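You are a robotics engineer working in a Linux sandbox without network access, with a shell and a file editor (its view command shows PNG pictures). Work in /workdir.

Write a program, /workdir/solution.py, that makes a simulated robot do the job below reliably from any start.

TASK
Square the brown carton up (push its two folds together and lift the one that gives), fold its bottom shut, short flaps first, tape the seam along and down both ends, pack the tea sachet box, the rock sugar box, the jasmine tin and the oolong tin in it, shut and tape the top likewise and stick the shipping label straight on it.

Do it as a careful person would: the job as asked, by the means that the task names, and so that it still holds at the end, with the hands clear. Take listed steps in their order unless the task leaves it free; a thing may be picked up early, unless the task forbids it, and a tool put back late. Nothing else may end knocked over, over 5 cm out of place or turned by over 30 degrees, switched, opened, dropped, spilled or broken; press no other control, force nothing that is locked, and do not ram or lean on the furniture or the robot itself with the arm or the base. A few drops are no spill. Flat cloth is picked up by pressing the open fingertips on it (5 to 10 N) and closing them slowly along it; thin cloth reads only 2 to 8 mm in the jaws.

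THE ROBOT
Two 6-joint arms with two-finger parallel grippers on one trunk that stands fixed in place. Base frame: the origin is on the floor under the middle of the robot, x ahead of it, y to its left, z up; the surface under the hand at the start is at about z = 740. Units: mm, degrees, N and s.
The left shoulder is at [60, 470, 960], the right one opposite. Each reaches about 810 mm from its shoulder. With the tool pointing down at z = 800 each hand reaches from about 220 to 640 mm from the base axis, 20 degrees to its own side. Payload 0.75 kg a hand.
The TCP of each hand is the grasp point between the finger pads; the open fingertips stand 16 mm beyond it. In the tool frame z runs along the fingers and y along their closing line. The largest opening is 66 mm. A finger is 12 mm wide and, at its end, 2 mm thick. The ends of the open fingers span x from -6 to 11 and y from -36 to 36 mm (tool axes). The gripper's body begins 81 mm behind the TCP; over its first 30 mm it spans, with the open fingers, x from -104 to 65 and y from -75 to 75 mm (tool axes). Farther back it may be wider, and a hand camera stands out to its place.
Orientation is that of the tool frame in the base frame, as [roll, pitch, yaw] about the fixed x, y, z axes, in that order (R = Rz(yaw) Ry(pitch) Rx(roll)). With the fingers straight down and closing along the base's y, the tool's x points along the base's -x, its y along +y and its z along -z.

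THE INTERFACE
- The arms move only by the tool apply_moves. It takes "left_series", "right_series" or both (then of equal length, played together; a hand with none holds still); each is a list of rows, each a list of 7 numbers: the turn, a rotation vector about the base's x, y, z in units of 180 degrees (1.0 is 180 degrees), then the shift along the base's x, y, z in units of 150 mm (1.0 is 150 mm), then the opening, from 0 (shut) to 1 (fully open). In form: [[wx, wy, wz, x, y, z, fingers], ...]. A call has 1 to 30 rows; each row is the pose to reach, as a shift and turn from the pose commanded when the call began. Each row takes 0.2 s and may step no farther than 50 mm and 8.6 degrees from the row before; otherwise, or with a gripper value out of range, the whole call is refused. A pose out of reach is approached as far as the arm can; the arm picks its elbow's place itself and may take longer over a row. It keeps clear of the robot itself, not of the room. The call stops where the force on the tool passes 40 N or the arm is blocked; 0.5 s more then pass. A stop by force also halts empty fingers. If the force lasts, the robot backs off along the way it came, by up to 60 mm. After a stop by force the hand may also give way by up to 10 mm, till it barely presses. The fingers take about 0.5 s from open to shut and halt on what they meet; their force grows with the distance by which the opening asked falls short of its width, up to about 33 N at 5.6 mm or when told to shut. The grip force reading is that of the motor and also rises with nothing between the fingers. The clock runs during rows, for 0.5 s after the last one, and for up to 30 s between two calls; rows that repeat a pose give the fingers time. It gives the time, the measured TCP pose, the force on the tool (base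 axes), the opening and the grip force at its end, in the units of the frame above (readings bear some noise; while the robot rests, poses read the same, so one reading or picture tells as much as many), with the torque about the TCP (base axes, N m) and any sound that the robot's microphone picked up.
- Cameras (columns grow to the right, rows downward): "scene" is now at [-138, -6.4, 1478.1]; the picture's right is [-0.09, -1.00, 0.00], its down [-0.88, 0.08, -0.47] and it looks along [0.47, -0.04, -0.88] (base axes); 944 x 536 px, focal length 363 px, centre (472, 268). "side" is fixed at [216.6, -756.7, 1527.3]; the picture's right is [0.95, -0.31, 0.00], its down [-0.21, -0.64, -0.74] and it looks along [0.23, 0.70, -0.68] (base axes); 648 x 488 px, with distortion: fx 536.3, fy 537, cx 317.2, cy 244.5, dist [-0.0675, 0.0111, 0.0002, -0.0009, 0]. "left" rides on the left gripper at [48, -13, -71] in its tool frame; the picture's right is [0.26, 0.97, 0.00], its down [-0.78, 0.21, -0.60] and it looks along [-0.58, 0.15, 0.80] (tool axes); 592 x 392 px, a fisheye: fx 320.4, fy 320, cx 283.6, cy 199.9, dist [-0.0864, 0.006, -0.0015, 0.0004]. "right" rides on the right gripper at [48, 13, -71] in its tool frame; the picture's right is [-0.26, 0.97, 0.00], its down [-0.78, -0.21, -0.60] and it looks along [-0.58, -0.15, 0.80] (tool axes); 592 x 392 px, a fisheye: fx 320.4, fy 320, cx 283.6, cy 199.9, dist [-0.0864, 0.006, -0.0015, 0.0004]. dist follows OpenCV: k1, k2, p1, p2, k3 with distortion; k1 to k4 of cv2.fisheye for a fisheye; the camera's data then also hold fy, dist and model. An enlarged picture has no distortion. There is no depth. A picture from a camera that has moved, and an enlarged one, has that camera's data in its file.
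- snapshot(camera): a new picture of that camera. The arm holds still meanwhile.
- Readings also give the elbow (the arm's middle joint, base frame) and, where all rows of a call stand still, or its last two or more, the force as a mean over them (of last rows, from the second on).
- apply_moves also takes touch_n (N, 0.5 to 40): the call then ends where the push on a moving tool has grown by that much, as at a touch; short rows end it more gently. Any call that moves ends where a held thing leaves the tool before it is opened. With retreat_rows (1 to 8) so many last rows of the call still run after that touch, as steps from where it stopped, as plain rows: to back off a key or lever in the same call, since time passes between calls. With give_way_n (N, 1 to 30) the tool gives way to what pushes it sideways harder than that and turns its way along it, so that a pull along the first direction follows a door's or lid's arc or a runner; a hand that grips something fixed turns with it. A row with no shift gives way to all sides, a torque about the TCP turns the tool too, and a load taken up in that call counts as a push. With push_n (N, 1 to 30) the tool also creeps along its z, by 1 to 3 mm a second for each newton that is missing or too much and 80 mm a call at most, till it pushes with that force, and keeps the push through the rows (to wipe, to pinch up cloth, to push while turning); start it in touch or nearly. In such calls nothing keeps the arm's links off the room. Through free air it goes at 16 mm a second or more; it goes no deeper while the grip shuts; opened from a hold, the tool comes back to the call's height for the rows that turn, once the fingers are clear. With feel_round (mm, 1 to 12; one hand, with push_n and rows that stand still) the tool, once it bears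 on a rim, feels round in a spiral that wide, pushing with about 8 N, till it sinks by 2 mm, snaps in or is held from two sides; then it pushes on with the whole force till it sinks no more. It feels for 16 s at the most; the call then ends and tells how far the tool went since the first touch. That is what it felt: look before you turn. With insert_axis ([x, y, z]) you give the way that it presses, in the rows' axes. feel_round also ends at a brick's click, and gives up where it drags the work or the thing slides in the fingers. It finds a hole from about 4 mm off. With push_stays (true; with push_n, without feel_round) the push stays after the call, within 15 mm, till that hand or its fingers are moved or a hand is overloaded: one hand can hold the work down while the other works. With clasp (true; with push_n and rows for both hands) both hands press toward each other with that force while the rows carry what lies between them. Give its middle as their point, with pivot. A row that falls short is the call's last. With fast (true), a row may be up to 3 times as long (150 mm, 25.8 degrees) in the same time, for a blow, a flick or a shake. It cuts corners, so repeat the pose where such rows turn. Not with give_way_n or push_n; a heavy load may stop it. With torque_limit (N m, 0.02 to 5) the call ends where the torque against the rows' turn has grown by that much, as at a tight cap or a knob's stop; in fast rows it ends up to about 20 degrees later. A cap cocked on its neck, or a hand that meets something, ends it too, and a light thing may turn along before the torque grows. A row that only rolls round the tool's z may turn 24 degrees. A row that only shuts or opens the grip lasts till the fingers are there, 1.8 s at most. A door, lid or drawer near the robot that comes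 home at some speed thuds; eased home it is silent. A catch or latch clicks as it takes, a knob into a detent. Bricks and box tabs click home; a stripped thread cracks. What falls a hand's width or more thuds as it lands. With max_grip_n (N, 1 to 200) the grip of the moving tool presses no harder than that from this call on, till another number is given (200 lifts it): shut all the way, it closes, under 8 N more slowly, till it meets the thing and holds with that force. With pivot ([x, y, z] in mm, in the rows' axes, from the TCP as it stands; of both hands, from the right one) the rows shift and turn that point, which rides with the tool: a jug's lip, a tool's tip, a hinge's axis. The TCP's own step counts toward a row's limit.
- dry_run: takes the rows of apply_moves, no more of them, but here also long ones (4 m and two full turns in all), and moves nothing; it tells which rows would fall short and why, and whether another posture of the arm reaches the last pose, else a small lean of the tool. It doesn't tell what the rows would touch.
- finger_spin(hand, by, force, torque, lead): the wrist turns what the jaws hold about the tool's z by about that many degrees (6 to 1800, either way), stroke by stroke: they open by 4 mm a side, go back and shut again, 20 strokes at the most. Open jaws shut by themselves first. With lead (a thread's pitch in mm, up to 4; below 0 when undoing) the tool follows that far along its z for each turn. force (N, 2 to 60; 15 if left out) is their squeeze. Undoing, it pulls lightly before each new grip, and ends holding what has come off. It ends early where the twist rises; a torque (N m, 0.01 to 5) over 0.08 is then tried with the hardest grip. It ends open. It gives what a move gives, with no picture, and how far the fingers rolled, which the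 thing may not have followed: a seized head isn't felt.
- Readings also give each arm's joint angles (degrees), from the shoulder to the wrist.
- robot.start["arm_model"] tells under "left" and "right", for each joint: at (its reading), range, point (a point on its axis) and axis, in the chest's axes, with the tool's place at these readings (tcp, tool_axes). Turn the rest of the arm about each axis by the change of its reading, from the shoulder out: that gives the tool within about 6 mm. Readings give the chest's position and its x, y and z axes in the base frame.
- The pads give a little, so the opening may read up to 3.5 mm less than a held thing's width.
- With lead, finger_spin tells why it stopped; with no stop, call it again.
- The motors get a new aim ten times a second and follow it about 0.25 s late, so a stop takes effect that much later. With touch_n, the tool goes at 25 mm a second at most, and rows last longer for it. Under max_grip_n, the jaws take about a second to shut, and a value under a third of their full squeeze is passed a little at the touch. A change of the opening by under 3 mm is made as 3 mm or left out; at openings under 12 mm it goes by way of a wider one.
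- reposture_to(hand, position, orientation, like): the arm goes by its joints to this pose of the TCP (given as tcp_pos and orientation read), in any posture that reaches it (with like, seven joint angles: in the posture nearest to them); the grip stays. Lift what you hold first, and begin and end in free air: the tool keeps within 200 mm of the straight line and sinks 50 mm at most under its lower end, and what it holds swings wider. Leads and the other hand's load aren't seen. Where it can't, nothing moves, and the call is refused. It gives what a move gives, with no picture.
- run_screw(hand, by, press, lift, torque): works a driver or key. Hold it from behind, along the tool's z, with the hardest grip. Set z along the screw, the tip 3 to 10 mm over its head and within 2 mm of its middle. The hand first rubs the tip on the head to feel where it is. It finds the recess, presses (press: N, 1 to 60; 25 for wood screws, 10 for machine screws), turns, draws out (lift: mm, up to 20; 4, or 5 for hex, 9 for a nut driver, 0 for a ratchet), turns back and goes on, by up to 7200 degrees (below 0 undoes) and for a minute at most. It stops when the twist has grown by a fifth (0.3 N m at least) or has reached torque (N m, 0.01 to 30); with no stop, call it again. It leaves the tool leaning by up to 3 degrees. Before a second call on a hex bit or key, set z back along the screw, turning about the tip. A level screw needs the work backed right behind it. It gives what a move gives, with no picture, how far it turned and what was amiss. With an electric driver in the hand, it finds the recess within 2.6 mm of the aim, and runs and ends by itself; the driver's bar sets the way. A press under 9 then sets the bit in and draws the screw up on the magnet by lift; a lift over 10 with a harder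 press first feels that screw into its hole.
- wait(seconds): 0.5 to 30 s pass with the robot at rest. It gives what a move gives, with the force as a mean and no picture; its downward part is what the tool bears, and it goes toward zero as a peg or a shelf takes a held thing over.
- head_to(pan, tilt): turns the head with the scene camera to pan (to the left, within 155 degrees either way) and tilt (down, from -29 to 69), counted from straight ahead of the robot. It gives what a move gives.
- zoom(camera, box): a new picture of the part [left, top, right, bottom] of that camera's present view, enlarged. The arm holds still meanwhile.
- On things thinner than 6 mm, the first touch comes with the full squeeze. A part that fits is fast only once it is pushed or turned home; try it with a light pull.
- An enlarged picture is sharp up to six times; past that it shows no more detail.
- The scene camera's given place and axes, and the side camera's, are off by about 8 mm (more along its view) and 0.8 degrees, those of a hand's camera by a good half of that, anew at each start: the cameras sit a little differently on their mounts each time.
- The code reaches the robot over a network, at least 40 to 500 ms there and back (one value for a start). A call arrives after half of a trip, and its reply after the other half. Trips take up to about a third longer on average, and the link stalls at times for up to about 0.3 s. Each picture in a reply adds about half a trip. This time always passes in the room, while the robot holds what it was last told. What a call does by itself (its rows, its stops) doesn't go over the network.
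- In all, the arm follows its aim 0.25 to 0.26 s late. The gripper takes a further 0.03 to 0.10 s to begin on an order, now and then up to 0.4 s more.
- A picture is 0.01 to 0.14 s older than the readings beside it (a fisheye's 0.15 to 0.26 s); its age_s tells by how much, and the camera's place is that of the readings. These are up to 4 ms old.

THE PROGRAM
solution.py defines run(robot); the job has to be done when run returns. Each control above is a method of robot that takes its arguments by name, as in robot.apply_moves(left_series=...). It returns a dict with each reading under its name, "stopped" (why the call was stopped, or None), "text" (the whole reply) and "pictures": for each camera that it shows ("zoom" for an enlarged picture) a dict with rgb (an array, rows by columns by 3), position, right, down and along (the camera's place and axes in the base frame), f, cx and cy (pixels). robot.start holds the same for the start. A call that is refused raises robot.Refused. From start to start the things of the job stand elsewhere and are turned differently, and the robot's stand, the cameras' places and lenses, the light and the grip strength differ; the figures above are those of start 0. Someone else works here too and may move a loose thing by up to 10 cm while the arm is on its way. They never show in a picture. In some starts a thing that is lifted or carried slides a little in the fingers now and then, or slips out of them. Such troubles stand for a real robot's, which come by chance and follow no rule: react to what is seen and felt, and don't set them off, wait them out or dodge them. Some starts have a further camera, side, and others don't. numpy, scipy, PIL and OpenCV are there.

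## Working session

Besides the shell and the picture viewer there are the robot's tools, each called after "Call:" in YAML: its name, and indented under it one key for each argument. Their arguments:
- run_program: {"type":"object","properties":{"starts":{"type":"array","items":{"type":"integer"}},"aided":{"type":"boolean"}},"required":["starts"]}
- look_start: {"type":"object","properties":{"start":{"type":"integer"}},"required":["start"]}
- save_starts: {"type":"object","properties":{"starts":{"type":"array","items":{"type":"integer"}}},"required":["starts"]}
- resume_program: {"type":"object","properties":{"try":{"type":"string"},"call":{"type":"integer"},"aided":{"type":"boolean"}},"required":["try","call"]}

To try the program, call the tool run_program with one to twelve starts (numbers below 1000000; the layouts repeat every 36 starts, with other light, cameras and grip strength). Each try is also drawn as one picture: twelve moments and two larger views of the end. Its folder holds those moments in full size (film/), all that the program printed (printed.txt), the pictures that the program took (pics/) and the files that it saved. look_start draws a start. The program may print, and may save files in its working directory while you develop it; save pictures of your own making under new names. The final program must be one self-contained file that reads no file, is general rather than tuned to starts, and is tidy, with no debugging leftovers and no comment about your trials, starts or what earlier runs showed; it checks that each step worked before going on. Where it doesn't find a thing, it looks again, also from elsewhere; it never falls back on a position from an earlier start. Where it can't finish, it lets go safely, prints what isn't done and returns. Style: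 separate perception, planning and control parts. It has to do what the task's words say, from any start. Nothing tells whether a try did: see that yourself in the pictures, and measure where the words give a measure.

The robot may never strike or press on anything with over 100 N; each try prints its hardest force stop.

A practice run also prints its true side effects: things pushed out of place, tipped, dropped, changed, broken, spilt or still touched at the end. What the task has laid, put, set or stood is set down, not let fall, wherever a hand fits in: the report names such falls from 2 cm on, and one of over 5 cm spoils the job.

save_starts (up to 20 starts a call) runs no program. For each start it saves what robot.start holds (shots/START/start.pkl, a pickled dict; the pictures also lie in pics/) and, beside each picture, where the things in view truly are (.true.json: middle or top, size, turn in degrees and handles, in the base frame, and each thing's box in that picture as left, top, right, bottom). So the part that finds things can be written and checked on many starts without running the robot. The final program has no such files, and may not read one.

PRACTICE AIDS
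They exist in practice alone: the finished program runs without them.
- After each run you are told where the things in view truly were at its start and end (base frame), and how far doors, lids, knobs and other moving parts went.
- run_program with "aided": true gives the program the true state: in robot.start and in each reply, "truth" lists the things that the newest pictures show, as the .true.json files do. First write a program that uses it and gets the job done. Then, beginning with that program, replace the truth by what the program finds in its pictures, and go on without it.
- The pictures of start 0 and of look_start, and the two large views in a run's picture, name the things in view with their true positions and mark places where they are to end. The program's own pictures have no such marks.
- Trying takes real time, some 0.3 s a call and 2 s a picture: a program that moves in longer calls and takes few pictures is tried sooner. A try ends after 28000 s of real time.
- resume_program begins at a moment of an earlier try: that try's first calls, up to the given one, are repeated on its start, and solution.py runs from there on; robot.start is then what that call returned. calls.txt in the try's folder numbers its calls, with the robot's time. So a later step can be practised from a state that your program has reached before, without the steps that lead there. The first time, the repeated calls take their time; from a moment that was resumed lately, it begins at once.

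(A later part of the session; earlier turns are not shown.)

```bash
cd /workdir; cat src/a_geom.py src/b_control.py
```

```text
"""Erects, packs, tapes and labels a carton with two arms.

The parts are: geometry and the arm's model, control, perception, planning, and the job's steps.
Lengths are in mm, angles in degrees and forces in N, all in the robot's base frame.
"""
import copy
from collections import namedtuple

import cv2
import numpy as np
from scipy import ndimage, optimize
from scipy.spatial.transform import Rotation


# ======================================================================================
# Geometry and the arm's model
# ======================================================================================

X, Y, Z = np.eye(3)
LEFT, RIGHT = 'left', 'right'
HANDS = (LEFT, RIGHT)
OUTWARD = {LEFT: 1, RIGHT: -1}

TABLE = 740.0
PLATFORM_EDGE, PLATFORM_TOP = 165.0, 833.0

JOINT_LOW = np.array([-173, -102, 6, -173, -103, -173.0])
JOINT_HIGH = np.array([173, 68, 174, 173, 124, 173.0])
UPPER_ARM, FOREARM, HAND_LENGTH = np.array([60.0, 0, 300]), 300.0, 199.7
FULL_OPENING = 66.0
TIP = np.array([0, 0, 16.0])
TOE = np.array([-6, 0, 16.0])    # the fingertips' corner on their straight side
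HEEL = np.array([6, 0, 16.0])    # and on their tapered side


class Trouble(Exception):
    """A step cannot be done."""


def vec(*values):
    return np.array(values, float)


def unit(v):
    return np.asarray(v, float) / np.linalg.norm(v)


def flat(v):
    return vec(v[0], v[1], 0)


def at_height(p, z):
    return vec(p[0], p[1], z)


def cos(angle):
    return np.cos(np.radians(angle))


def sin(angle):
    return np.sin(np.radians(angle))


def atan2(y, x):
    return np.degrees(np.arctan2(y, x))


def wrap(angle, period=360):
    return (angle + period / 2) % period - period / 2


def heading(v):
    return atan2(v[1], v[0])


def toward(angle):
    return vec(cos(angle), sin(angle), 0)


def rot(axis, angle):
    x, y, z = unit(axis)
    cross = np.array([[0, -z, y], [z, 0, -x], [-y, x, 0]])
    return np.eye(3) + sin(angle) * cross + (1 - cos(angle)) * cross @ cross


def turn_of(R):
    """The rotation vector of R, in degrees."""
    return np.degrees(Rotation.from_matrix(R).as_rotvec())


def turned_by(v):
    return Rotation.from_rotvec(np.radians(v)).as_matrix()


def frame(z, x):
    """Axes whose z is as given and whose x is as near to the given one as can be."""
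    z = unit(z)
    x = unit(x - z * (x @ z))
    return np.column_stack([x, np.cross(z, x), z])


DOWN = frame(-Z, -X)
WRIST_TO_TOOL = frame(X, -Z)


def shoulder(hand):
    return vec(60, 470 * OUTWARD[hand], 960)


def arm_chain(hand, q):
    """For joint angles q: a point on each joint's axis, the axes, and the tool's position and axes."""
    s = -OUTWARD[hand]
    waist = rot(Z, s * q[0])
    elbow = shoulder(hand) + waist @ rot(Y, q[1]) @ UPPER_ARM
    forearm = waist @ rot(Y, q[1] + q[2] - 90)
    wrist = elbow + forearm[:, 0] * FOREARM
    bent = forearm @ rot(X, s * q[3]) @ rot(Y, q[4])
    R = bent @ rot(X, s * q[5]) @ WRIST_TO_TOOL
    points = np.array([shoulder(hand), shoulder(hand), elbow, wrist, wrist, wrist])
    axes = np.array([s * Z, waist[:, 1], waist[:, 1], s * forearm[:, 0], bent[:, 1], s * bent[:, 0]])
    return points, axes, wrist + R[:, 2] * HAND_LENGTH, R


def postures(hand, p, R):
    """All joint angles within range that put the tool at this pose."""
    s = -OUTWARD[hand]
    w = p - R[:, 2] * HAND_LENGTH - shoulder(hand)
    out, span, upper = np.hypot(w[0], w[1]), np.linalg.norm(w), np.linalg.norm(UPPER_ARM)
    if not 80 < span < upper + FOREARM - 2:
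        return []
    lean = atan2(out, w[2]) - np.degrees(np.arccos((upper ** 2 + span ** 2 - FOREARM ** 2) / (2 * upper * span)))
    lift = lean - atan2(UPPER_ARM[0], UPPER_ARM[2])
    pitch = atan2(upper * cos(lean) - w[2], out - upper * sin(lean))
    M = (rot(Z, heading(w)) @ rot(Y, pitch)).T @ R @ WRIST_TO_TOOL.T
    bend = np.degrees(np.arccos(np.clip(M[0, 0], -1, 1)))
    twist, roll = atan2(M[1, 0], -M[2, 0]), atan2(M[0, 1], M[0, 2])
    arm = (s * heading(w), lift, pitch + 90 - lift)
    both = (vec(*arm, s * twist, bend, s * roll), vec(*arm, s * wrap(twist + 180), -bend, s * wrap(roll + 180)))
    return [q for q in both if (q >= JOINT_LOW).all() and (q <= JOINT_HIGH).all()]


def next_posture(hand, p, R, q, jump=40):
    """The posture for this pose that follows on from q, or None."""
    near = [n for n in postures(hand, p, R) if np.abs(n - q).max() < jump]
    return min(near, key=lambda n: np.abs(n - q).max()) if near else None


# ======================================================================================
# Control
# ======================================================================================

FRICTION_LAG = np.array([0.18, 0.22, 0.13, 0.18, 0.25, 0.23])  # degrees that an unloaded joint trails by
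STIFFNESS = np.array([2.7, 2.6, 3.0, 1.27, 1.3, 0.6])         # N m per degree
NO_FORCE = np.zeros(3)

# A tool pose, the opening in mm, and a force for the tool to exert at a point given in its own axes.
Goal = namedtuple('Goal', 'p R opening force point', defaults=(None, NO_FORCE, TIP))


class Unreachable(Trouble):
    pass


def joint_lead(hand, q, play, force, point):
    """How far the joints' aim must lead q to make up for friction and sag and to exert the force."""
    points, axes, p, R = arm_chain(hand, q)
    out = np.cross(axes[1], Z)
    upper, fore = (points[2] - points[1]) @ out / 300, (points[3] - points[2]) @ out / 300
    droop = axes @ np.cross(R[:, 2], -Z)
    sag = vec(0, upper + 0.7 * fore + 0.15 * droop[1], 0.45 * fore + 0.1 * droop[2], 0.45 * droop[3],
              0.25 * droop[4], 0)
    torque = np.sum(axes * np.cross(p + R @ point - points, force), axis=1) / 1000
    flex = torque / STIFFNESS
    return (FRICTION_LAG + 0.72 * np.abs(sag - 0.3 * flex)) * play - 1.05 * sag + flex


def between(a, b, share):
    R = turned_by(turn_of(b.R @ a.R.T) * share) @ a.R
    mix = [u + (v - u) * share for u, v in ((a.p, b.p), (a.opening, b.opening), (a.force, b.force))]
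    return Goal(mix[0], R, mix[1], mix[2], b.point)


def cut(last, ways, step, turn):
    """Cuts the hands' ways, which are played together and follow on from their last goals, into short steps."""
    fine = {hand: [] for hand in ways}
    for goals in zip(*ways.values()):
        goals = {hand: goal if goal.opening is not None else goal._replace(opening=last[hand].opening)
                 for hand, goal in zip(ways, goals)}
        count = max(max(np.linalg.norm(goal.p - last[hand].p) / step,
                        np.linalg.norm(turn_of(goal.R @ last[hand].R.T)) / turn,
                        np.linalg.norm(goal.force - last[hand].force) / 5, 1) for hand, goal in goals.items())
        count = int(np.ceil(count - 1e-6))
        for hand, goal in goals.items():
            fine[hand] += [between(last[hand], goal, (k + 1) / count) for k in range(count)]
        last = goals
    return fine


class Arm:
    """What is wanted of one arm, what it was told, and what it reads."""

    def __init__(self, hand, reply):
        self.hand = hand
        self.offsets = np.zeros(6)
        self.read(reply)
        self.goal = Goal(self.p, self.R, self.opening)
        self.trim = np.zeros(3), np.eye(3)
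        self.plan_q, self.play = self.q, np.zeros(6)
        self.sent = self.aim(self.goal, self.q, self.play)

    def read(self, reply):
        self.told = (vec(*reply[self.hand + '_tcp_pos']),
                     Rotation.from_euler('xyz', reply[self.hand + '_orientation'], degrees=True).as_matrix())
        rough = np.delete(reply[self.hand + '_joint angles'], 2)
        exact = next_posture(self.hand, *self.told, rough, jump=3)
        self.q = (rough if exact is None else exact) + self.offsets
        self.p, self.R = arm_chain(self.hand, self.q)[2:]
        self.force = vec(*reply[self.hand + '_contact_force'])
        self.opening = float(reply[self.hand + '_gripper_width'])

    def calibrate(self, offsets):
        """From now on, poses are those that the arm truly has if its joints are that far beyond their readings."""
        change, self.offsets = offsets - self.offsets, offsets.copy()
        self.q, self.plan_q = self.q + change, self.plan_q + change
        self.p, self.R = arm_chain(self.hand, self.q)[2:]
        p, R = arm_chain(self.hand, self.plan_q)[2:]
        self.goal = self.goal._replace(p=p, R=R)

    def at(self, point):
        return self.p + self.R @ point

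    def miss(self, point=TIP):
        """From where a point of the tool is to where it is wanted."""
        return self.goal.p + self.goal.R @ point - self.at(point)

    def aim(self, goal, q, play):
        p, R = arm_chain(self.hand, q - self.offsets + joint_lead(self.hand, q, play, goal.force, goal.point))[2:]
        return p + self.trim[0], R @ self.trim[1]

    def plan(self, goals):
        """For each goal of a finely cut way: the goal, its posture, the joints' play and the pose to ask for."""
        q, play, rows = self.plan_q, self.play, []
        for goal in goals:
            new = next_posture(self.hand, goal.p, goal.R, q)
            if new is None:
                raise Unreachable(f'the {self.hand} arm cannot reach {np.round(goal.p)}')
            q, play = new, np.clip(play + (new - q) / 0.1, -1, 1)
            rows.append((goal, q, play, self.aim(goal, q, play)))
        return rows

    def learn(self):
        """In free air, what the tool misses its goal by is added to all further aims."""
        self.trim = self.trim[0] + self.goal.p - self.p, self.trim[1] @ self.R.T @ self.goal.R
        self.plan_q = self.q

    def learn_across(self, normal):
        """The same for a tool that bears on something with this normal: only what it misses by across that."""
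        miss = self.miss(self.goal.point)
        self.trim = self.trim[0] + 0.8 * (miss - normal * (miss @ normal)), self.trim[1]

    def stay(self):
        """Takes the place where the tool stands for its goal."""
        self.goal = self.goal._replace(p=self.p, R=self.R, force=NO_FORCE)
        self.plan_q = self.q


class Motion:
    """Moves the arms along straight ways, making up for their soft joints."""

    def __init__(self, robot):
        self.robot = robot
        self.arms = {hand: Arm(hand, robot.start) for hand in HANDS}

    def __getitem__(self, hand):
        return self.arms[hand]

    def call(self, name, **arguments):
        reply = getattr(self.robot, name)(**arguments)
        if 'left_tcp_pos' in reply:
            for arm in self.arms.values():
                arm.read(reply)
        return reply

    def cut(self, ways, step, turn):
        return cut({hand: self[hand].goal for hand in ways}, ways, step, turn)

    def reaches(self, ways):
        try:
            for hand, goals in self.cut(ways, 28, 5.5).items():
                self[hand].plan(goals)
        except Unreachable:
            return False
        return True

    def move(self, ways, step=28, turn=5.5, free=True, **options):
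        """Plays the hands' ways (lists of goals). Returns why the robot stopped early, or None.

        free says that the hands end in free air, so that what they miss by can be learned from.
        """
        plans = {hand: self[hand].plan(goals) for hand, goals in self.cut(ways, step, turn).items()}
        count = len(next(iter(plans.values())))
        for first in range(0, count, 24):
            part = {hand: rows[first:first + 24] for hand, rows in plans.items()}
            reply = self.call('apply_moves', **self.series(part), **options)
            for hand, rows in part.items():
                arm = self[hand]
                arm.goal, arm.plan_q, arm.play, arm.sent = rows[-1]
            if reply['stopped']:
                if 'now the measured one' in reply['stopped']:
                    for arm in self.arms.values():
                        arm.stay()
                        arm.sent = arm.told
                return reply['stopped']
        if free:
            for hand in ways:
                self[hand].learn()
        return None

    def series(self, part):
        """The rows for apply_moves; an overlong step is halved for all hands."""
        rows = {}
        for hand, plan in part.items():
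            p0, R0 = self[hand].sent
            rows[hand] = np.array([[0] * 6 + [self[hand].goal.opening]]
                                  + [[*turn_of(R @ R0.T), *(p - p0), goal.opening] for goal, _, _, (p, R) in plan])
        steps = np.max([np.maximum(np.linalg.norm(np.diff(r[:, :3], axis=0), axis=1) / 8.3,
                                   np.linalg.norm(np.diff(r[:, 3:6], axis=0), axis=1) / 48) for r in rows.values()], 0)
        times = np.concatenate([k + np.arange(1, int(s) + 2) / (int(s) + 1) for k, s in enumerate(steps)])
        scale = [180] * 3 + [150] * 3 + [FULL_OPENING]
        series = {}
        for hand, r in rows.items():
            r = np.column_stack([np.interp(times, np.arange(len(r)), column) for column in r.T]) / scale
            r[:, 6] = np.clip(r[:, 6], 0, 1)
            series[hand + '_series'] = r.tolist()
        return series

    def posture_for(self, hand, goals):
        """The posture to begin this way in so that it can be followed to its end, and the room that it leaves."""
        fine = [goals[0]] + cut({hand: goals[0]._replace(opening=0)}, {hand: goals[1:]}, 28, 5.5)[hand]
        options = []
        for first in postures(hand, goals[0].p, goals[0].R):
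            q, room = first, 180
            for goal in fine:
                q = next_posture(hand, goal.p, goal.R, q)
                if q is None:
                    break
                room = min(room, (q - JOINT_LOW).min(), (JOINT_HIGH - q).min(), abs(q[4]))
            else:
                options.append((min(room, 12) - 10 * (first[4] * self[hand].q[4] < 0), room, first))
        if not options:
            raise Unreachable(f'the {hand} arm cannot follow its way from {np.round(goals[0].p)}')
        return max(options, key=lambda option: option[0])[:0:-1]

    def swing(self, ways):
        """Brings the hands, joint by joint, to where these ways begin, in postures that suit the whole ways."""
        ends = {hand: self.posture_for(hand, goals)[0] for hand, goals in ways.items()}
        count = int(max(np.abs(ends[hand] - self[hand].plan_q) @ vec(.35, .35, .3, .15, .2, .18) for hand in ways)) + 1
        fine = {}
        for hand, q in ends.items():
            goal = ways[hand][0]
            fine[hand] = [Goal(*arm_chain(hand, step)[2:], goal.opening, point=goal.point)
                          for step in np.linspace(self[hand].plan_q, q, count + 1)[1:]]
        stopped = self.move(fine, step=40, turn=7.5)
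        for hand, q in ends.items():
            if np.abs(self[hand].q - q).max() > 30:
                print('branch differs', hand, self[hand].q, q)
        return stopped

    def reposture(self, hand, goal, q):
        """Brings a hand to the goal by its joints, into the posture q."""
        arm = self[hand]
        arm.trim, arm.play = (np.zeros(3), np.eye(3)), np.zeros(6)
        p, R = arm.aim(goal, q, arm.play)
        self.call('reposture_to', hand=hand, position=p.tolist(), like=np.insert(q - arm.offsets, 2, 0).tolist(),
                  orientation=Rotation.from_matrix(R).as_euler('xyz', degrees=True).tolist())
        arm.goal, arm.plan_q, arm.sent = goal._replace(opening=arm.goal.opening), q, (p, R)

    def go(self, hand, *goals, **options):
        return self.move({hand: list(goals)}, **options)

    def shifted(self, hand, by, **changes):
        goal = self[hand].goal
        return goal._replace(p=goal.p + by, **changes)

    def shift(self, hand, by, **options):
        return self.go(hand, self.shifted(hand, by), **options)

    def settle(self, *hands, within=1.2):
        """Brings hands in free air closer to their goals."""
        for _ in range(2):
            off = [hand for hand in hands if np.linalg.norm(self[hand].miss()) > within]
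            if off:
                self.move({hand: [self[hand].goal] for hand in off})

    def grip(self, hand, opening, **options):
        return self.go(hand, self[hand].goal._replace(opening=opening), free=False, **options)

    def feel(self, hand, direction, reach, lag=2.5, step=3.0, point=TIP):
        """Goes on in short steps till the tool is held back by lag. Says whether it was."""
        start = self[hand].miss(point) @ direction
        for _ in range(int(np.ceil(reach / step))):
            if self.shift(hand, direction * step, free=False):
                return True
            if self[hand].miss(point) @ direction - max(min(start, 1.0), -1.0) > lag:
                return True
        return False
```

```bash
cd /workdir; cat src/c_camera.py src/z_dev.py; cat exp/lib1.py
```

```text
# ======================================================================================
# Perception: pictures and the cameras' calibration
# ======================================================================================

class View:
    """A picture with the place and axes (right, down, along) of its camera."""

    def __init__(self, picture):
        self.rgb = np.ascontiguousarray(picture['rgb'])
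        self.position = vec(*picture['position'])
        u, _, v = np.linalg.svd(np.column_stack([picture['right'], picture['down'], picture['along']]))
        self.axes = u @ v
        self.focal = vec(picture['f'], picture.get('fy') or picture['f'])
        self.centre = vec(picture['cx'], picture['cy']) - 0.5
        self.fisheye = vec(*picture['dist']) if picture.get('model') == 'fisheye' else None
        self.size = vec(*self.rgb.shape[1::-1])

    def stretch(self, angle):
        return 1 + sum(k * angle ** (2 * i + 2) for i, k in enumerate(self.fisheye))

    def project(self, points):
        """The pixels of these points; for a point behind the camera, one far outside of the picture."""
        local = (np.asarray(points) - self.position) @ self.axes
        across, ahead = local[..., :2], local[..., 2:]
        if self.fisheye is None:
            return self.centre + self.focal * across / np.maximum(ahead, 1e-2)
        radius = np.linalg.norm(across, axis=-1, keepdims=True) + 1e-9
        angle = np.arctan2(radius, ahead)
        return self.centre + self.focal * across / radius * angle * self.stretch(np.minimum(angle, 1.4))

    def bearings(self, pixels):
        """The directions of these pixels in the camera's own axes."""
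        across = (np.asarray(pixels, float) - self.centre) / self.focal
        radius = np.linalg.norm(across, axis=-1, keepdims=True) + 1e-9
        angle = np.arctan(radius)
        if self.fisheye is not None:
            for _ in range(8):
                angle = radius / self.stretch(angle)
        return np.concatenate([across / radius * np.sin(angle), np.cos(angle)], axis=-1)

    def on_level(self, pixels, z):
        """Where the rays of these pixels meet the level z."""
        rays = self.bearings(pixels) @ self.axes.T
        return self.position + rays * (z - self.position[2]) / np.minimum(rays[..., 2:], -1e-3)

    def shows(self, pixels, border=2):
        return ((pixels >= border) & (pixels <= self.size - 1 - border)).all(axis=-1)


# A picture as it came, the hand that carried its camera (None for the head), and that arm's joint readings.
Shot = namedtuple('Shot', 'view hand q')


def landmarks(view):
    """Bearings and descriptors of distinctive spots, leaving out the dark parts of the robot."""
    grey = cv2.cvtColor(view.rgb, cv2.COLOR_RGB2GRAY)
    dark = cv2.morphologyEx((view.rgb.max(axis=2) < 0.4 * np.percentile(grey, 90)).astype(np.uint8),
                            cv2.MORPH_OPEN, np.ones((5, 5)))
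    spots, marks = cv2.SIFT_create(1200, contrastThreshold=0.02).detectAndCompute(
        grey, 1 - cv2.dilate(dark, np.ones((7, 7))))
    if len(spots) < 12:
        return np.zeros((0, 3)), np.zeros((0, 128), np.float32)
    return view.bearings(vec(*[spot.pt for spot in spots]) - 0.25), np.sqrt(marks / marks.sum(axis=1)[:, None])


def shared(first, second):
    """The bearings of the landmarks that two pictures have in common."""
    none = np.zeros((0, 3)), np.zeros((0, 3))
    if not len(first[0]) or not len(second[0]):
        return none
    likeness = first[1] @ second[1].T
    best = likeness.argmax(axis=1)
    second_best, top = np.partition(likeness, -2, axis=1)[:, -2:].T
    clear = (1 - top < 0.6 * (1 - second_best)) & (likeness.argmax(axis=0)[best] == np.arange(len(best)))
    a, b = first[0][clear], second[0][best[clear]]
    if len(a) < 10:
        return none
    fits = cv2.findEssentialMat(a[:, :2] / a[:, 2:], b[:, :2] / b[:, 2:], np.eye(3), cv2.RANSAC, 0.999, 0.004)[1]
    return (a[fits[:, 0] > 0], b[fits[:, 0] > 0]) if fits is not None and fits.sum() >= 10 else none


class Calibration:
    """The errors of the joints' readings and of the cameras' mounts.

    They are found as those with which the rays to a landmark from different pictures meet.
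    """
    JOINTS = {LEFT: slice(0, 6), RIGHT: slice(6, 12)}
    MOUNTS = {LEFT: slice(12, 18), RIGHT: slice(18, 24), None: slice(24, 30)}
    SPREAD = vec(*[1, 0.5, 0.7, 2.5, 2.5, 2.5] * 2, *[3, 3, 3, 0.3, 0.3, 0.3] * 2, 10, 10, 10, 0.8, 0.8, 0.8)

    def __init__(self):
        self.errors = np.zeros(30)
        self.shots, self.marks, self.pairs = [], [], []

    def offsets(self, hand):
        return self.errors[self.JOINTS[hand]]

    def placed(self, shot, errors):
        """Where the camera truly was."""
        mount = errors[self.MOUNTS[shot.hand]]
        if shot.hand is None:
            return shot.view.position + mount[:3], turned_by(mount[3:]) @ shot.view.axes
        p0, R0 = arm_chain(shot.hand, shot.q)[2:]
        p, R = arm_chain(shot.hand, shot.q + errors[self.JOINTS[shot.hand]])[2:]
        return p + R @ (R0.T @ (shot.view.position - p0) + mount[:3]), R @ turned_by(mount[3:]) @ R0.T @ shot.view.axes

    def corrected(self, shot):
        view = copy.copy(shot.view)
        view.position, view.axes = self.placed(shot, self.errors)
        return view

    def add(self, shot):
        marks = landmarks(shot.view)
        for index, other in enumerate(self.shots):
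            if np.linalg.norm(other.view.position - shot.view.position) > 40:
                self.pairs += [(index, len(self.shots), a, b) for a, b in zip(*shared(self.marks[index], marks))]
        self.shots.append(shot)
        self.marks.append(marks)

    def solve(self):
        """Returns how uncertain the fingertips' places remain."""
        if len(self.pairs) < 100:
            return np.inf
        first, second, a, b = map(np.array, zip(*self.pairs))

        def misses(errors):
            places, axes = map(np.array, zip(*[self.placed(shot, errors) for shot in self.shots]))
            base = places[second] - places[first]
            u, v = np.einsum('nij,nj->ni', axes[first], a), np.einsum('nij,nj->ni', axes[second], b)
            nu, nv = np.cross(base, u), np.cross(base, v)
            return 320 * np.sum(nu * v, axis=1) / np.sqrt(np.sum(nu ** 2 + nv ** 2, axis=1))

        for reach in (30, 15, 8, 4, 2, 1, 0.7, 0.7, 0.7, 0.7):
            now = misses(self.errors)
            slopes = np.column_stack([(misses(self.errors + step) - now) / 0.01 for step in np.eye(30) * 0.01])
            weights = 1 / (1 + (now / reach) ** 2) ** 2
            normal = slopes.T @ (slopes * weights[:, None]) + np.diag(self.SPREAD ** -2)
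            self.errors -= np.linalg.solve(normal, slopes.T @ (weights * now) + self.errors / self.SPREAD ** 2)
        doubt = np.sqrt(np.diag(np.linalg.inv(normal)))
        levers = np.radians([500, 500, 400, 200, 200, 0])
        return max(np.linalg.norm(doubt[part] * levers) for part in self.JOINTS.values())


# ---------------------------------------------------------------- dev harness
import sys, pickle, glob, json, os
np.set_printoptions(precision=1, suppress=True, linewidth=200)
def iv(v): return '(' + ','.join('%.0f' % x for x in v) + ')'
class Spy:
    """wraps the robot: counts calls, keeps the truth"""
    def __init__(s, robot, n=0):
        s.r = robot; s.start = robot.start; s.Refused = robot.Refused; s.n = n; s.last = robot.start; s.truth = {}; s.fresh = set(); s.seen = set(); s.note(robot.start)
    def note(s, r):
        if 'truth' in r:
            s.fresh = {t['name'] for t in r['truth']}; s.truth.update({t['name']: t for t in r['truth']})
    def __getattr__(s, name):
        def f(**kw):
            r = getattr(s.r, name)(**kw); s.n += 1; s.last = r; s.note(r)
            for l in r.get('text', '').split('\n'):
                if l.strip() and not 'joints allow' in l and not l.startswith(('time_s', 'left_', 'right_', 'chest', 'head pan', 'stopped in', 'truth')) and name in ('apply_moves', 'wait') and l[:40] not in s.seen: print('   !! [%d]' % s.n, l[:400]); s.seen.add(l[:40] if 'reach' not in l and 'ound' not in l and 'heard' not in l else '')
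            if r.get('stopped'): print('   !! [%d] STOP' % s.n, str(r['stopped'])[:150])
            return r
        return f
SPY = None
def angs():
    T = SPY.truth
    s = ' '.join(sorted(''.join(w[0] for w in n.split()[2:]).upper() + ':%.0f' % t['now'] for n, t in T.items() if 'now' in t and n in SPY.fresh))
    if 'brown carton' in SPY.fresh: t = T['brown carton']; s += ' %s y%.0f t%.0f' % (iv(t['centre']), t['yaw'], t['tilt'])
    return s
TF = (0.7, vec(-3, 2, 0))
def tf(p): return rot(Z, TF[0]) @ vec(*p) + TF[1]
def cen(n): return tf(SPY.truth[('brown carton ' + n).strip()]['centre'])
def inject(m):
    c = Calibration(); c.errors = pickle.load(open('/workdir/runs/055_start31/cal.pkl', 'rb'))
    for h in HANDS:
        m[h].__dict__.setdefault('offsets', np.zeros(6)); m[h].calibrate(c.offsets(h))
def rep(m, tag='', hands=HANDS, a=True):
    o = '[%d] %s' % (SPY.n, tag)
    for h in hands:
        k = m[h]; o += ' | %s p%s miss%s r%.0f F%s w%.0f' % (h[0], iv(k.p), iv(k.miss()), np.linalg.norm(turn_of(k.goal.R @ k.R.T)), iv(k.force), k.opening)
    global _A
    n = angs(); print(o + ('\n      ' + n if a and n != _A else '')); _A = n if a else _A
_A = ''
def savepic(name, p):
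    cv2.imwrite(name + '.png', p['rgb'][..., ::-1])
    json.dump({k: (v.tolist() if hasattr(v, 'tolist') else v) for k, v in p.items() if k != 'rgb'}, open(name + '.json', 'w'))
_P = {}
def snap(cam, name=None):
    p = SPY.snapshot(camera=cam)['pictures'][cam]; _P[cam] = p
    if name: savepic(name, p)
    return p
def look(cam, P, half, name):
    pic = _P.get(cam) or snap(cam); d = P - pic['position']; z = d @ pic['along']
    c = vec(pic['cx'], pic['cy']) + pic['f'] * vec(d @ pic['right'], d @ pic['down']) / z; r = pic['f'] * half / z; H, W = pic['rgb'].shape[:2]
    p = SPY.zoom(camera=cam, box=[int(v) for v in (max(0, c[0] - r), max(0, c[1] - r), min(W, c[0] + r), min(H, c[1] + r))])['pictures']['zoom']
    savepic(name, p); return p
class _Pk(pickle.Pickler):
    def persistent_id(s, o):
        if isinstance(o, Spy): return ('spy',)
        if isinstance(o, type) and globals().get(o.__name__) is o and o.__module__ == __name__: return ('cls', o.__name__)
    def reducer_override(s, o):
        c = type(o)
        if globals().get(c.__name__) is c and c.__module__ == __name__ and not isinstance(o, Spy):
            if isinstance(o, tuple): return c, tuple(o)
            return object.__new__, (c,), o.__dict__
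        return NotImplemented
class _Up(pickle.Unpickler):
    def persistent_load(s, i): return SPY if i[0] == 'spy' else globals()[i[1]]
def keep(state, tag=''):
    _Pk(open('ck%d.pkl' % SPY.n, 'wb')).dump((state, SPY.truth)); print('== checkpoint %d %s' % (SPY.n, tag))
def begin(robot, src=None):
    global SPY
    sys.stdout = open('log.txt', 'w', buffering=1)
    SPY = Spy(robot, src[1] if src else 0)
    if src:
        fs = glob.glob('/workdir/runs/%03d_%s/ck%d.pkl' % (src[0], src[2] if len(src) > 2 else '*', src[1]))
        state, truth = _Up(open(fs[0], 'rb')).load(); truth.update(SPY.truth); SPY.truth = truth
        return state
MOCK = False
Pose = namedtuple('Pose', 'p R')
def clasp_goals(box, axis, half, spot, lean, cone=40, gap=0, force=0, opening=56):
    """axis, spot, lean in the carton's axes; axis points to the left hand"""
    out = {}
    for h in HANDS:
        n, r = box.R @ axis * OUTWARD[h], box.R @ lean
        R = frame(-(n * cos(cone) + r * sin(cone)), r)
        out[h] = Goal(box.p + box.R @ spot + n * (half + gap) - R @ HEEL, R, opening, -n * force, HEEL)
    return out
def ways(gs): return {h: [g[h] for g in gs] for h in HANDS}
def tween(a, b, n):
    v = turn_of(b.R @ a.R.T)
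    return [Pose(a.p + (b.p - a.p) * f, turned_by(v * f) @ a.R) for f in np.arange(1, n + 1) / n]
def carry(m, box, axis, half, spot, lean, path, cone=40, F=8):
    def G(b, **kw): return clasp_goals(b, axis, half, spot, lean, cone, **kw)
    up = Pose(box.p + Z * 110, box.R); end = path[-1][-1]
    away = G(Pose(end.p + Z * 50, end.R), gap=50)
    m.swing(ways([G(up, gap=45), G(box, gap=30), G(box)] + [G(p) for P in path for p in P] + [away]))
    m.move(ways([G(box, gap=30)])); rep(m, 'pre')
    m.move(ways([G(box, gap=8)]), step=10)
    m.move(ways([G(box, gap=0), G(box, force=F)]), step=4, free=False); rep(m, 'clasp')
    for P in path:
        m.move(ways([G(p, force=F) for p in P]), step=14, turn=4, free=False); rep(m, 'carry')
    m.move(ways([G(end, gap=0), G(end, gap=30)]), step=6); rep(m, 'let go')
    m.move(ways([away]))
def bottom_up(c, beta):
    t = vec(-cos(beta), sin(beta), 0)
    return Pose(at_height(c, TABLE + 126), frame(-Z, t))
def park(m):
    m.move({h: [Goal(vec(300, 360 * OUTWARD[h], 1020), DOWN)] for h in HANDS})
def show():
    for n, t in SPY.truth.items():
        if 'carton' in n and 'centre' in t and n in SPY.fresh and ('wall' in n or 'inside' in n or n == 'brown carton'): print('   ', n[13:], iv(t['centre']), iv(100 * vec(*t['axis'])) if 'axis' in t else '')
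def pinch_goals(box, a=32, yp=0, d=28, opening=50, end=-1):
    return {h: Goal(box.p + box.R @ vec(110 * OUTWARD[h], yp, end * (125 - d)), box.R @ frame(-end * Z * cos(a) - Y * sin(a), -Y), opening) for h in HANDS}
def backed(gs, by): return {h: g._replace(p=g.p - g.R[:, 2] * by) for h, g in gs.items()}
def raised(gs, by): return {h: g._replace(p=g.p + Z * by) for h, g in gs.items()}
def pinch_carry(m, box, path, **kw):
    def G(b, o): return pinch_goals(b, opening=o, **kw)
    end = path[-1][-1]; pre = G(Pose(box.p - box.R[:, 2] * 68 + Z * 8, box.R), 50); away = raised(G(end, 40), 48)
    m.move(ways([raised(pre, 130), raised(pre, 70)]))
    m.move(ways([pre])); rep(m, 'pre')
    m.move(ways([G(box, 50)]), step=12); rep(m, 'in')
    m.move(ways([G(box, 12), G(box, 0), G(box, 0)]), free=False); rep(m, 'pinch')
    for P in path:
        m.move(ways([G(p, 0) for p in P]), step=16, turn=4.5, free=False); rep(m, 'carry')
    m.move(ways([G(end, 15), G(end, 40), G(end, 40)]), free=False); rep(m, 'let go')
    m.move(ways([away]), step=14)

def rolled(a, b, h0, h1, n=10, clear=10):
    out = []
    for k, p in enumerate(tween(a, b, n)):
        th = 90 * (k + 1) / n
        out.append(Pose(at_height(p.p, TABLE + clear + h0 * cos(th) + h1 * sin(th)), p.R))
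    return out

def tube():
    l, r = cen('left wall'), cen('right wall'); u = unit(flat(l - r))
    return Pose((l + r) / 2, frame(np.cross(u, Z), u))
def standing():
    """centre (at the table), long axis toward the left hand, cross axis toward the far side"""
    l, r = cen('left wall'), cen('right wall'); t = unit(flat(l - r)); t = t if t[1] > 0 else -t
    return at_height((l + r) / 2, 0), t, np.cross(t, Z)
def push_goal(tip, inward, tilt=20, opening=30, point=TIP, force=NO_FORCE):
    R = frame(inward * sin(tilt) - Z * cos(tilt), inward)
    return Goal(tip - R @ point, R, opening, force, point)
def turn_box(m, h, c, t, c2, beta, H):
    t2 = vec(-cos(beta), sin(beta), 0); dy = wrap(heading(t2) - heading(t))
    def G(f, z, o):
        tt = rot(Z, dy * f) @ t; n = np.cross(tt, Z) * OUTWARD[h]
        return Goal(c + (c2 - c) * f + n * 76.5 + Z * (H + 52 + z), frame(-Z, tt * OUTWARD[h]), o)
    m.go(h, G(0, 70, 40)); m.go(h, G(0, 0, 40), step=12); m.go(h, G(0, 0, 12), G(0, 0, 0), G(0, 0, 0), free=False); rep(m, 'pinch', [h])
    m.go(h, *[G(f, 3, 0) for f in np.linspace(0, 1, 8)], G(1, 0, 0), step=12, turn=4, free=False); rep(m, 'turned', [h])
    m.go(h, G(1, 0, 30), G(1, 0, 30), G(1, 60, 30), step=12)
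def side_goal(tip, inward, x, tilt=38, opening=6, force=NO_FORCE):
    R = frame(inward * sin(tilt) - Z * cos(tilt), x)
    return Goal(tip - R @ TIP, R, opening, force, TIP)
def short_goals(c, t, n, H, i, z, F=NO_FORCE, lean=25, out=10, side=28):
    gs = {}
    for h in HANDS:
        o = t * OUTWARD[h]; R = frame(-Z + n * np.tan(np.radians(lean)) - o * np.tan(np.radians(out)), -n)
        R = frame(R[:, 2], np.cross(t, R[:, 2]))
        gs[h] = Goal(c + o * (111 - i) + n * side + Z * (H + z) - R @ TIP, R, 6, o * F[0] + Z * F[2], TIP)
    return gs

GUN = 'red tape gun'
GRIP = vec(-46, -17.8, -2)
def in_tool(p): return DOWN.T @ (vec(*p) - GRIP)
ROLLER = in_tool((141.5, -50.5, 0)); NOSE = in_tool((141.5, -50.5, -29))
def gun_axes(t, g):
    x = -(t * cos(g) + Z * sin(g)); z = np.cross(Z, t)
    return np.column_stack([x, np.cross(z, x), z]) @ DOWN
def gun_goal(P, t, g, force=NO_FORCE):
    R = gun_axes(t, g); return Goal(P - R @ ROLLER, R, 0, force, ROLLER)
def gun_state(m):
    t = SPY.truth[GUN]; k = m[RIGHT]
    return 'gun%s y%.0f t%.0f in tool %s roller%s %s' % (iv(t['centre']), t['yaw'], t['tilt'], iv(k.R.T @ (tf(t['centre']) - k.p)), iv(k.at(ROLLER)), [n for n in SPY.fresh if 'tape' in n and n != GUN])
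def take_gun(m, t, g=75):
    T = SPY.truth[GUN]; Rg = rot(Z, T['yaw'] + TF[0]); c0 = tf(T['centre']); p = c0 + Rg @ GRIP; R = Rg @ DOWN
    m.go(RIGHT, Goal(p + Z * 200, R, 50), Goal(p + Z * 50, R, 50)); m.settle(RIGHT)
    m.go(RIGHT, Goal(p, R, 50), step=10); m.settle(RIGHT); m.go(RIGHT, Goal(p, R, 25), Goal(p, R, 0), Goal(p, R, 0), free=False); rep(m, 'gun shut', [RIGHT], 0)
    N0 = p + R @ NOSE; t0 = -Rg[:, 0]; v = turn_of(gun_axes(t0, g) @ R.T); P = []
    for f in np.linspace(0.1, 1, 10):
        Rf = turned_by(v * f) @ R; ti = np.degrees(np.arccos(-Rf[2, 2]))
        N = N0 + t0 * 60 * min(1, f * 2.5) + Z * (12 * sin(ti) + max(0, ti - 66) * 2)
        P.append(Goal(N - Rf @ NOSE, Rf, 0))
    m.go(RIGHT, *P, step=15, free=False); m.shift(RIGHT, Z * 40); rep(m, 'gun up', [RIGHT], 0)
```

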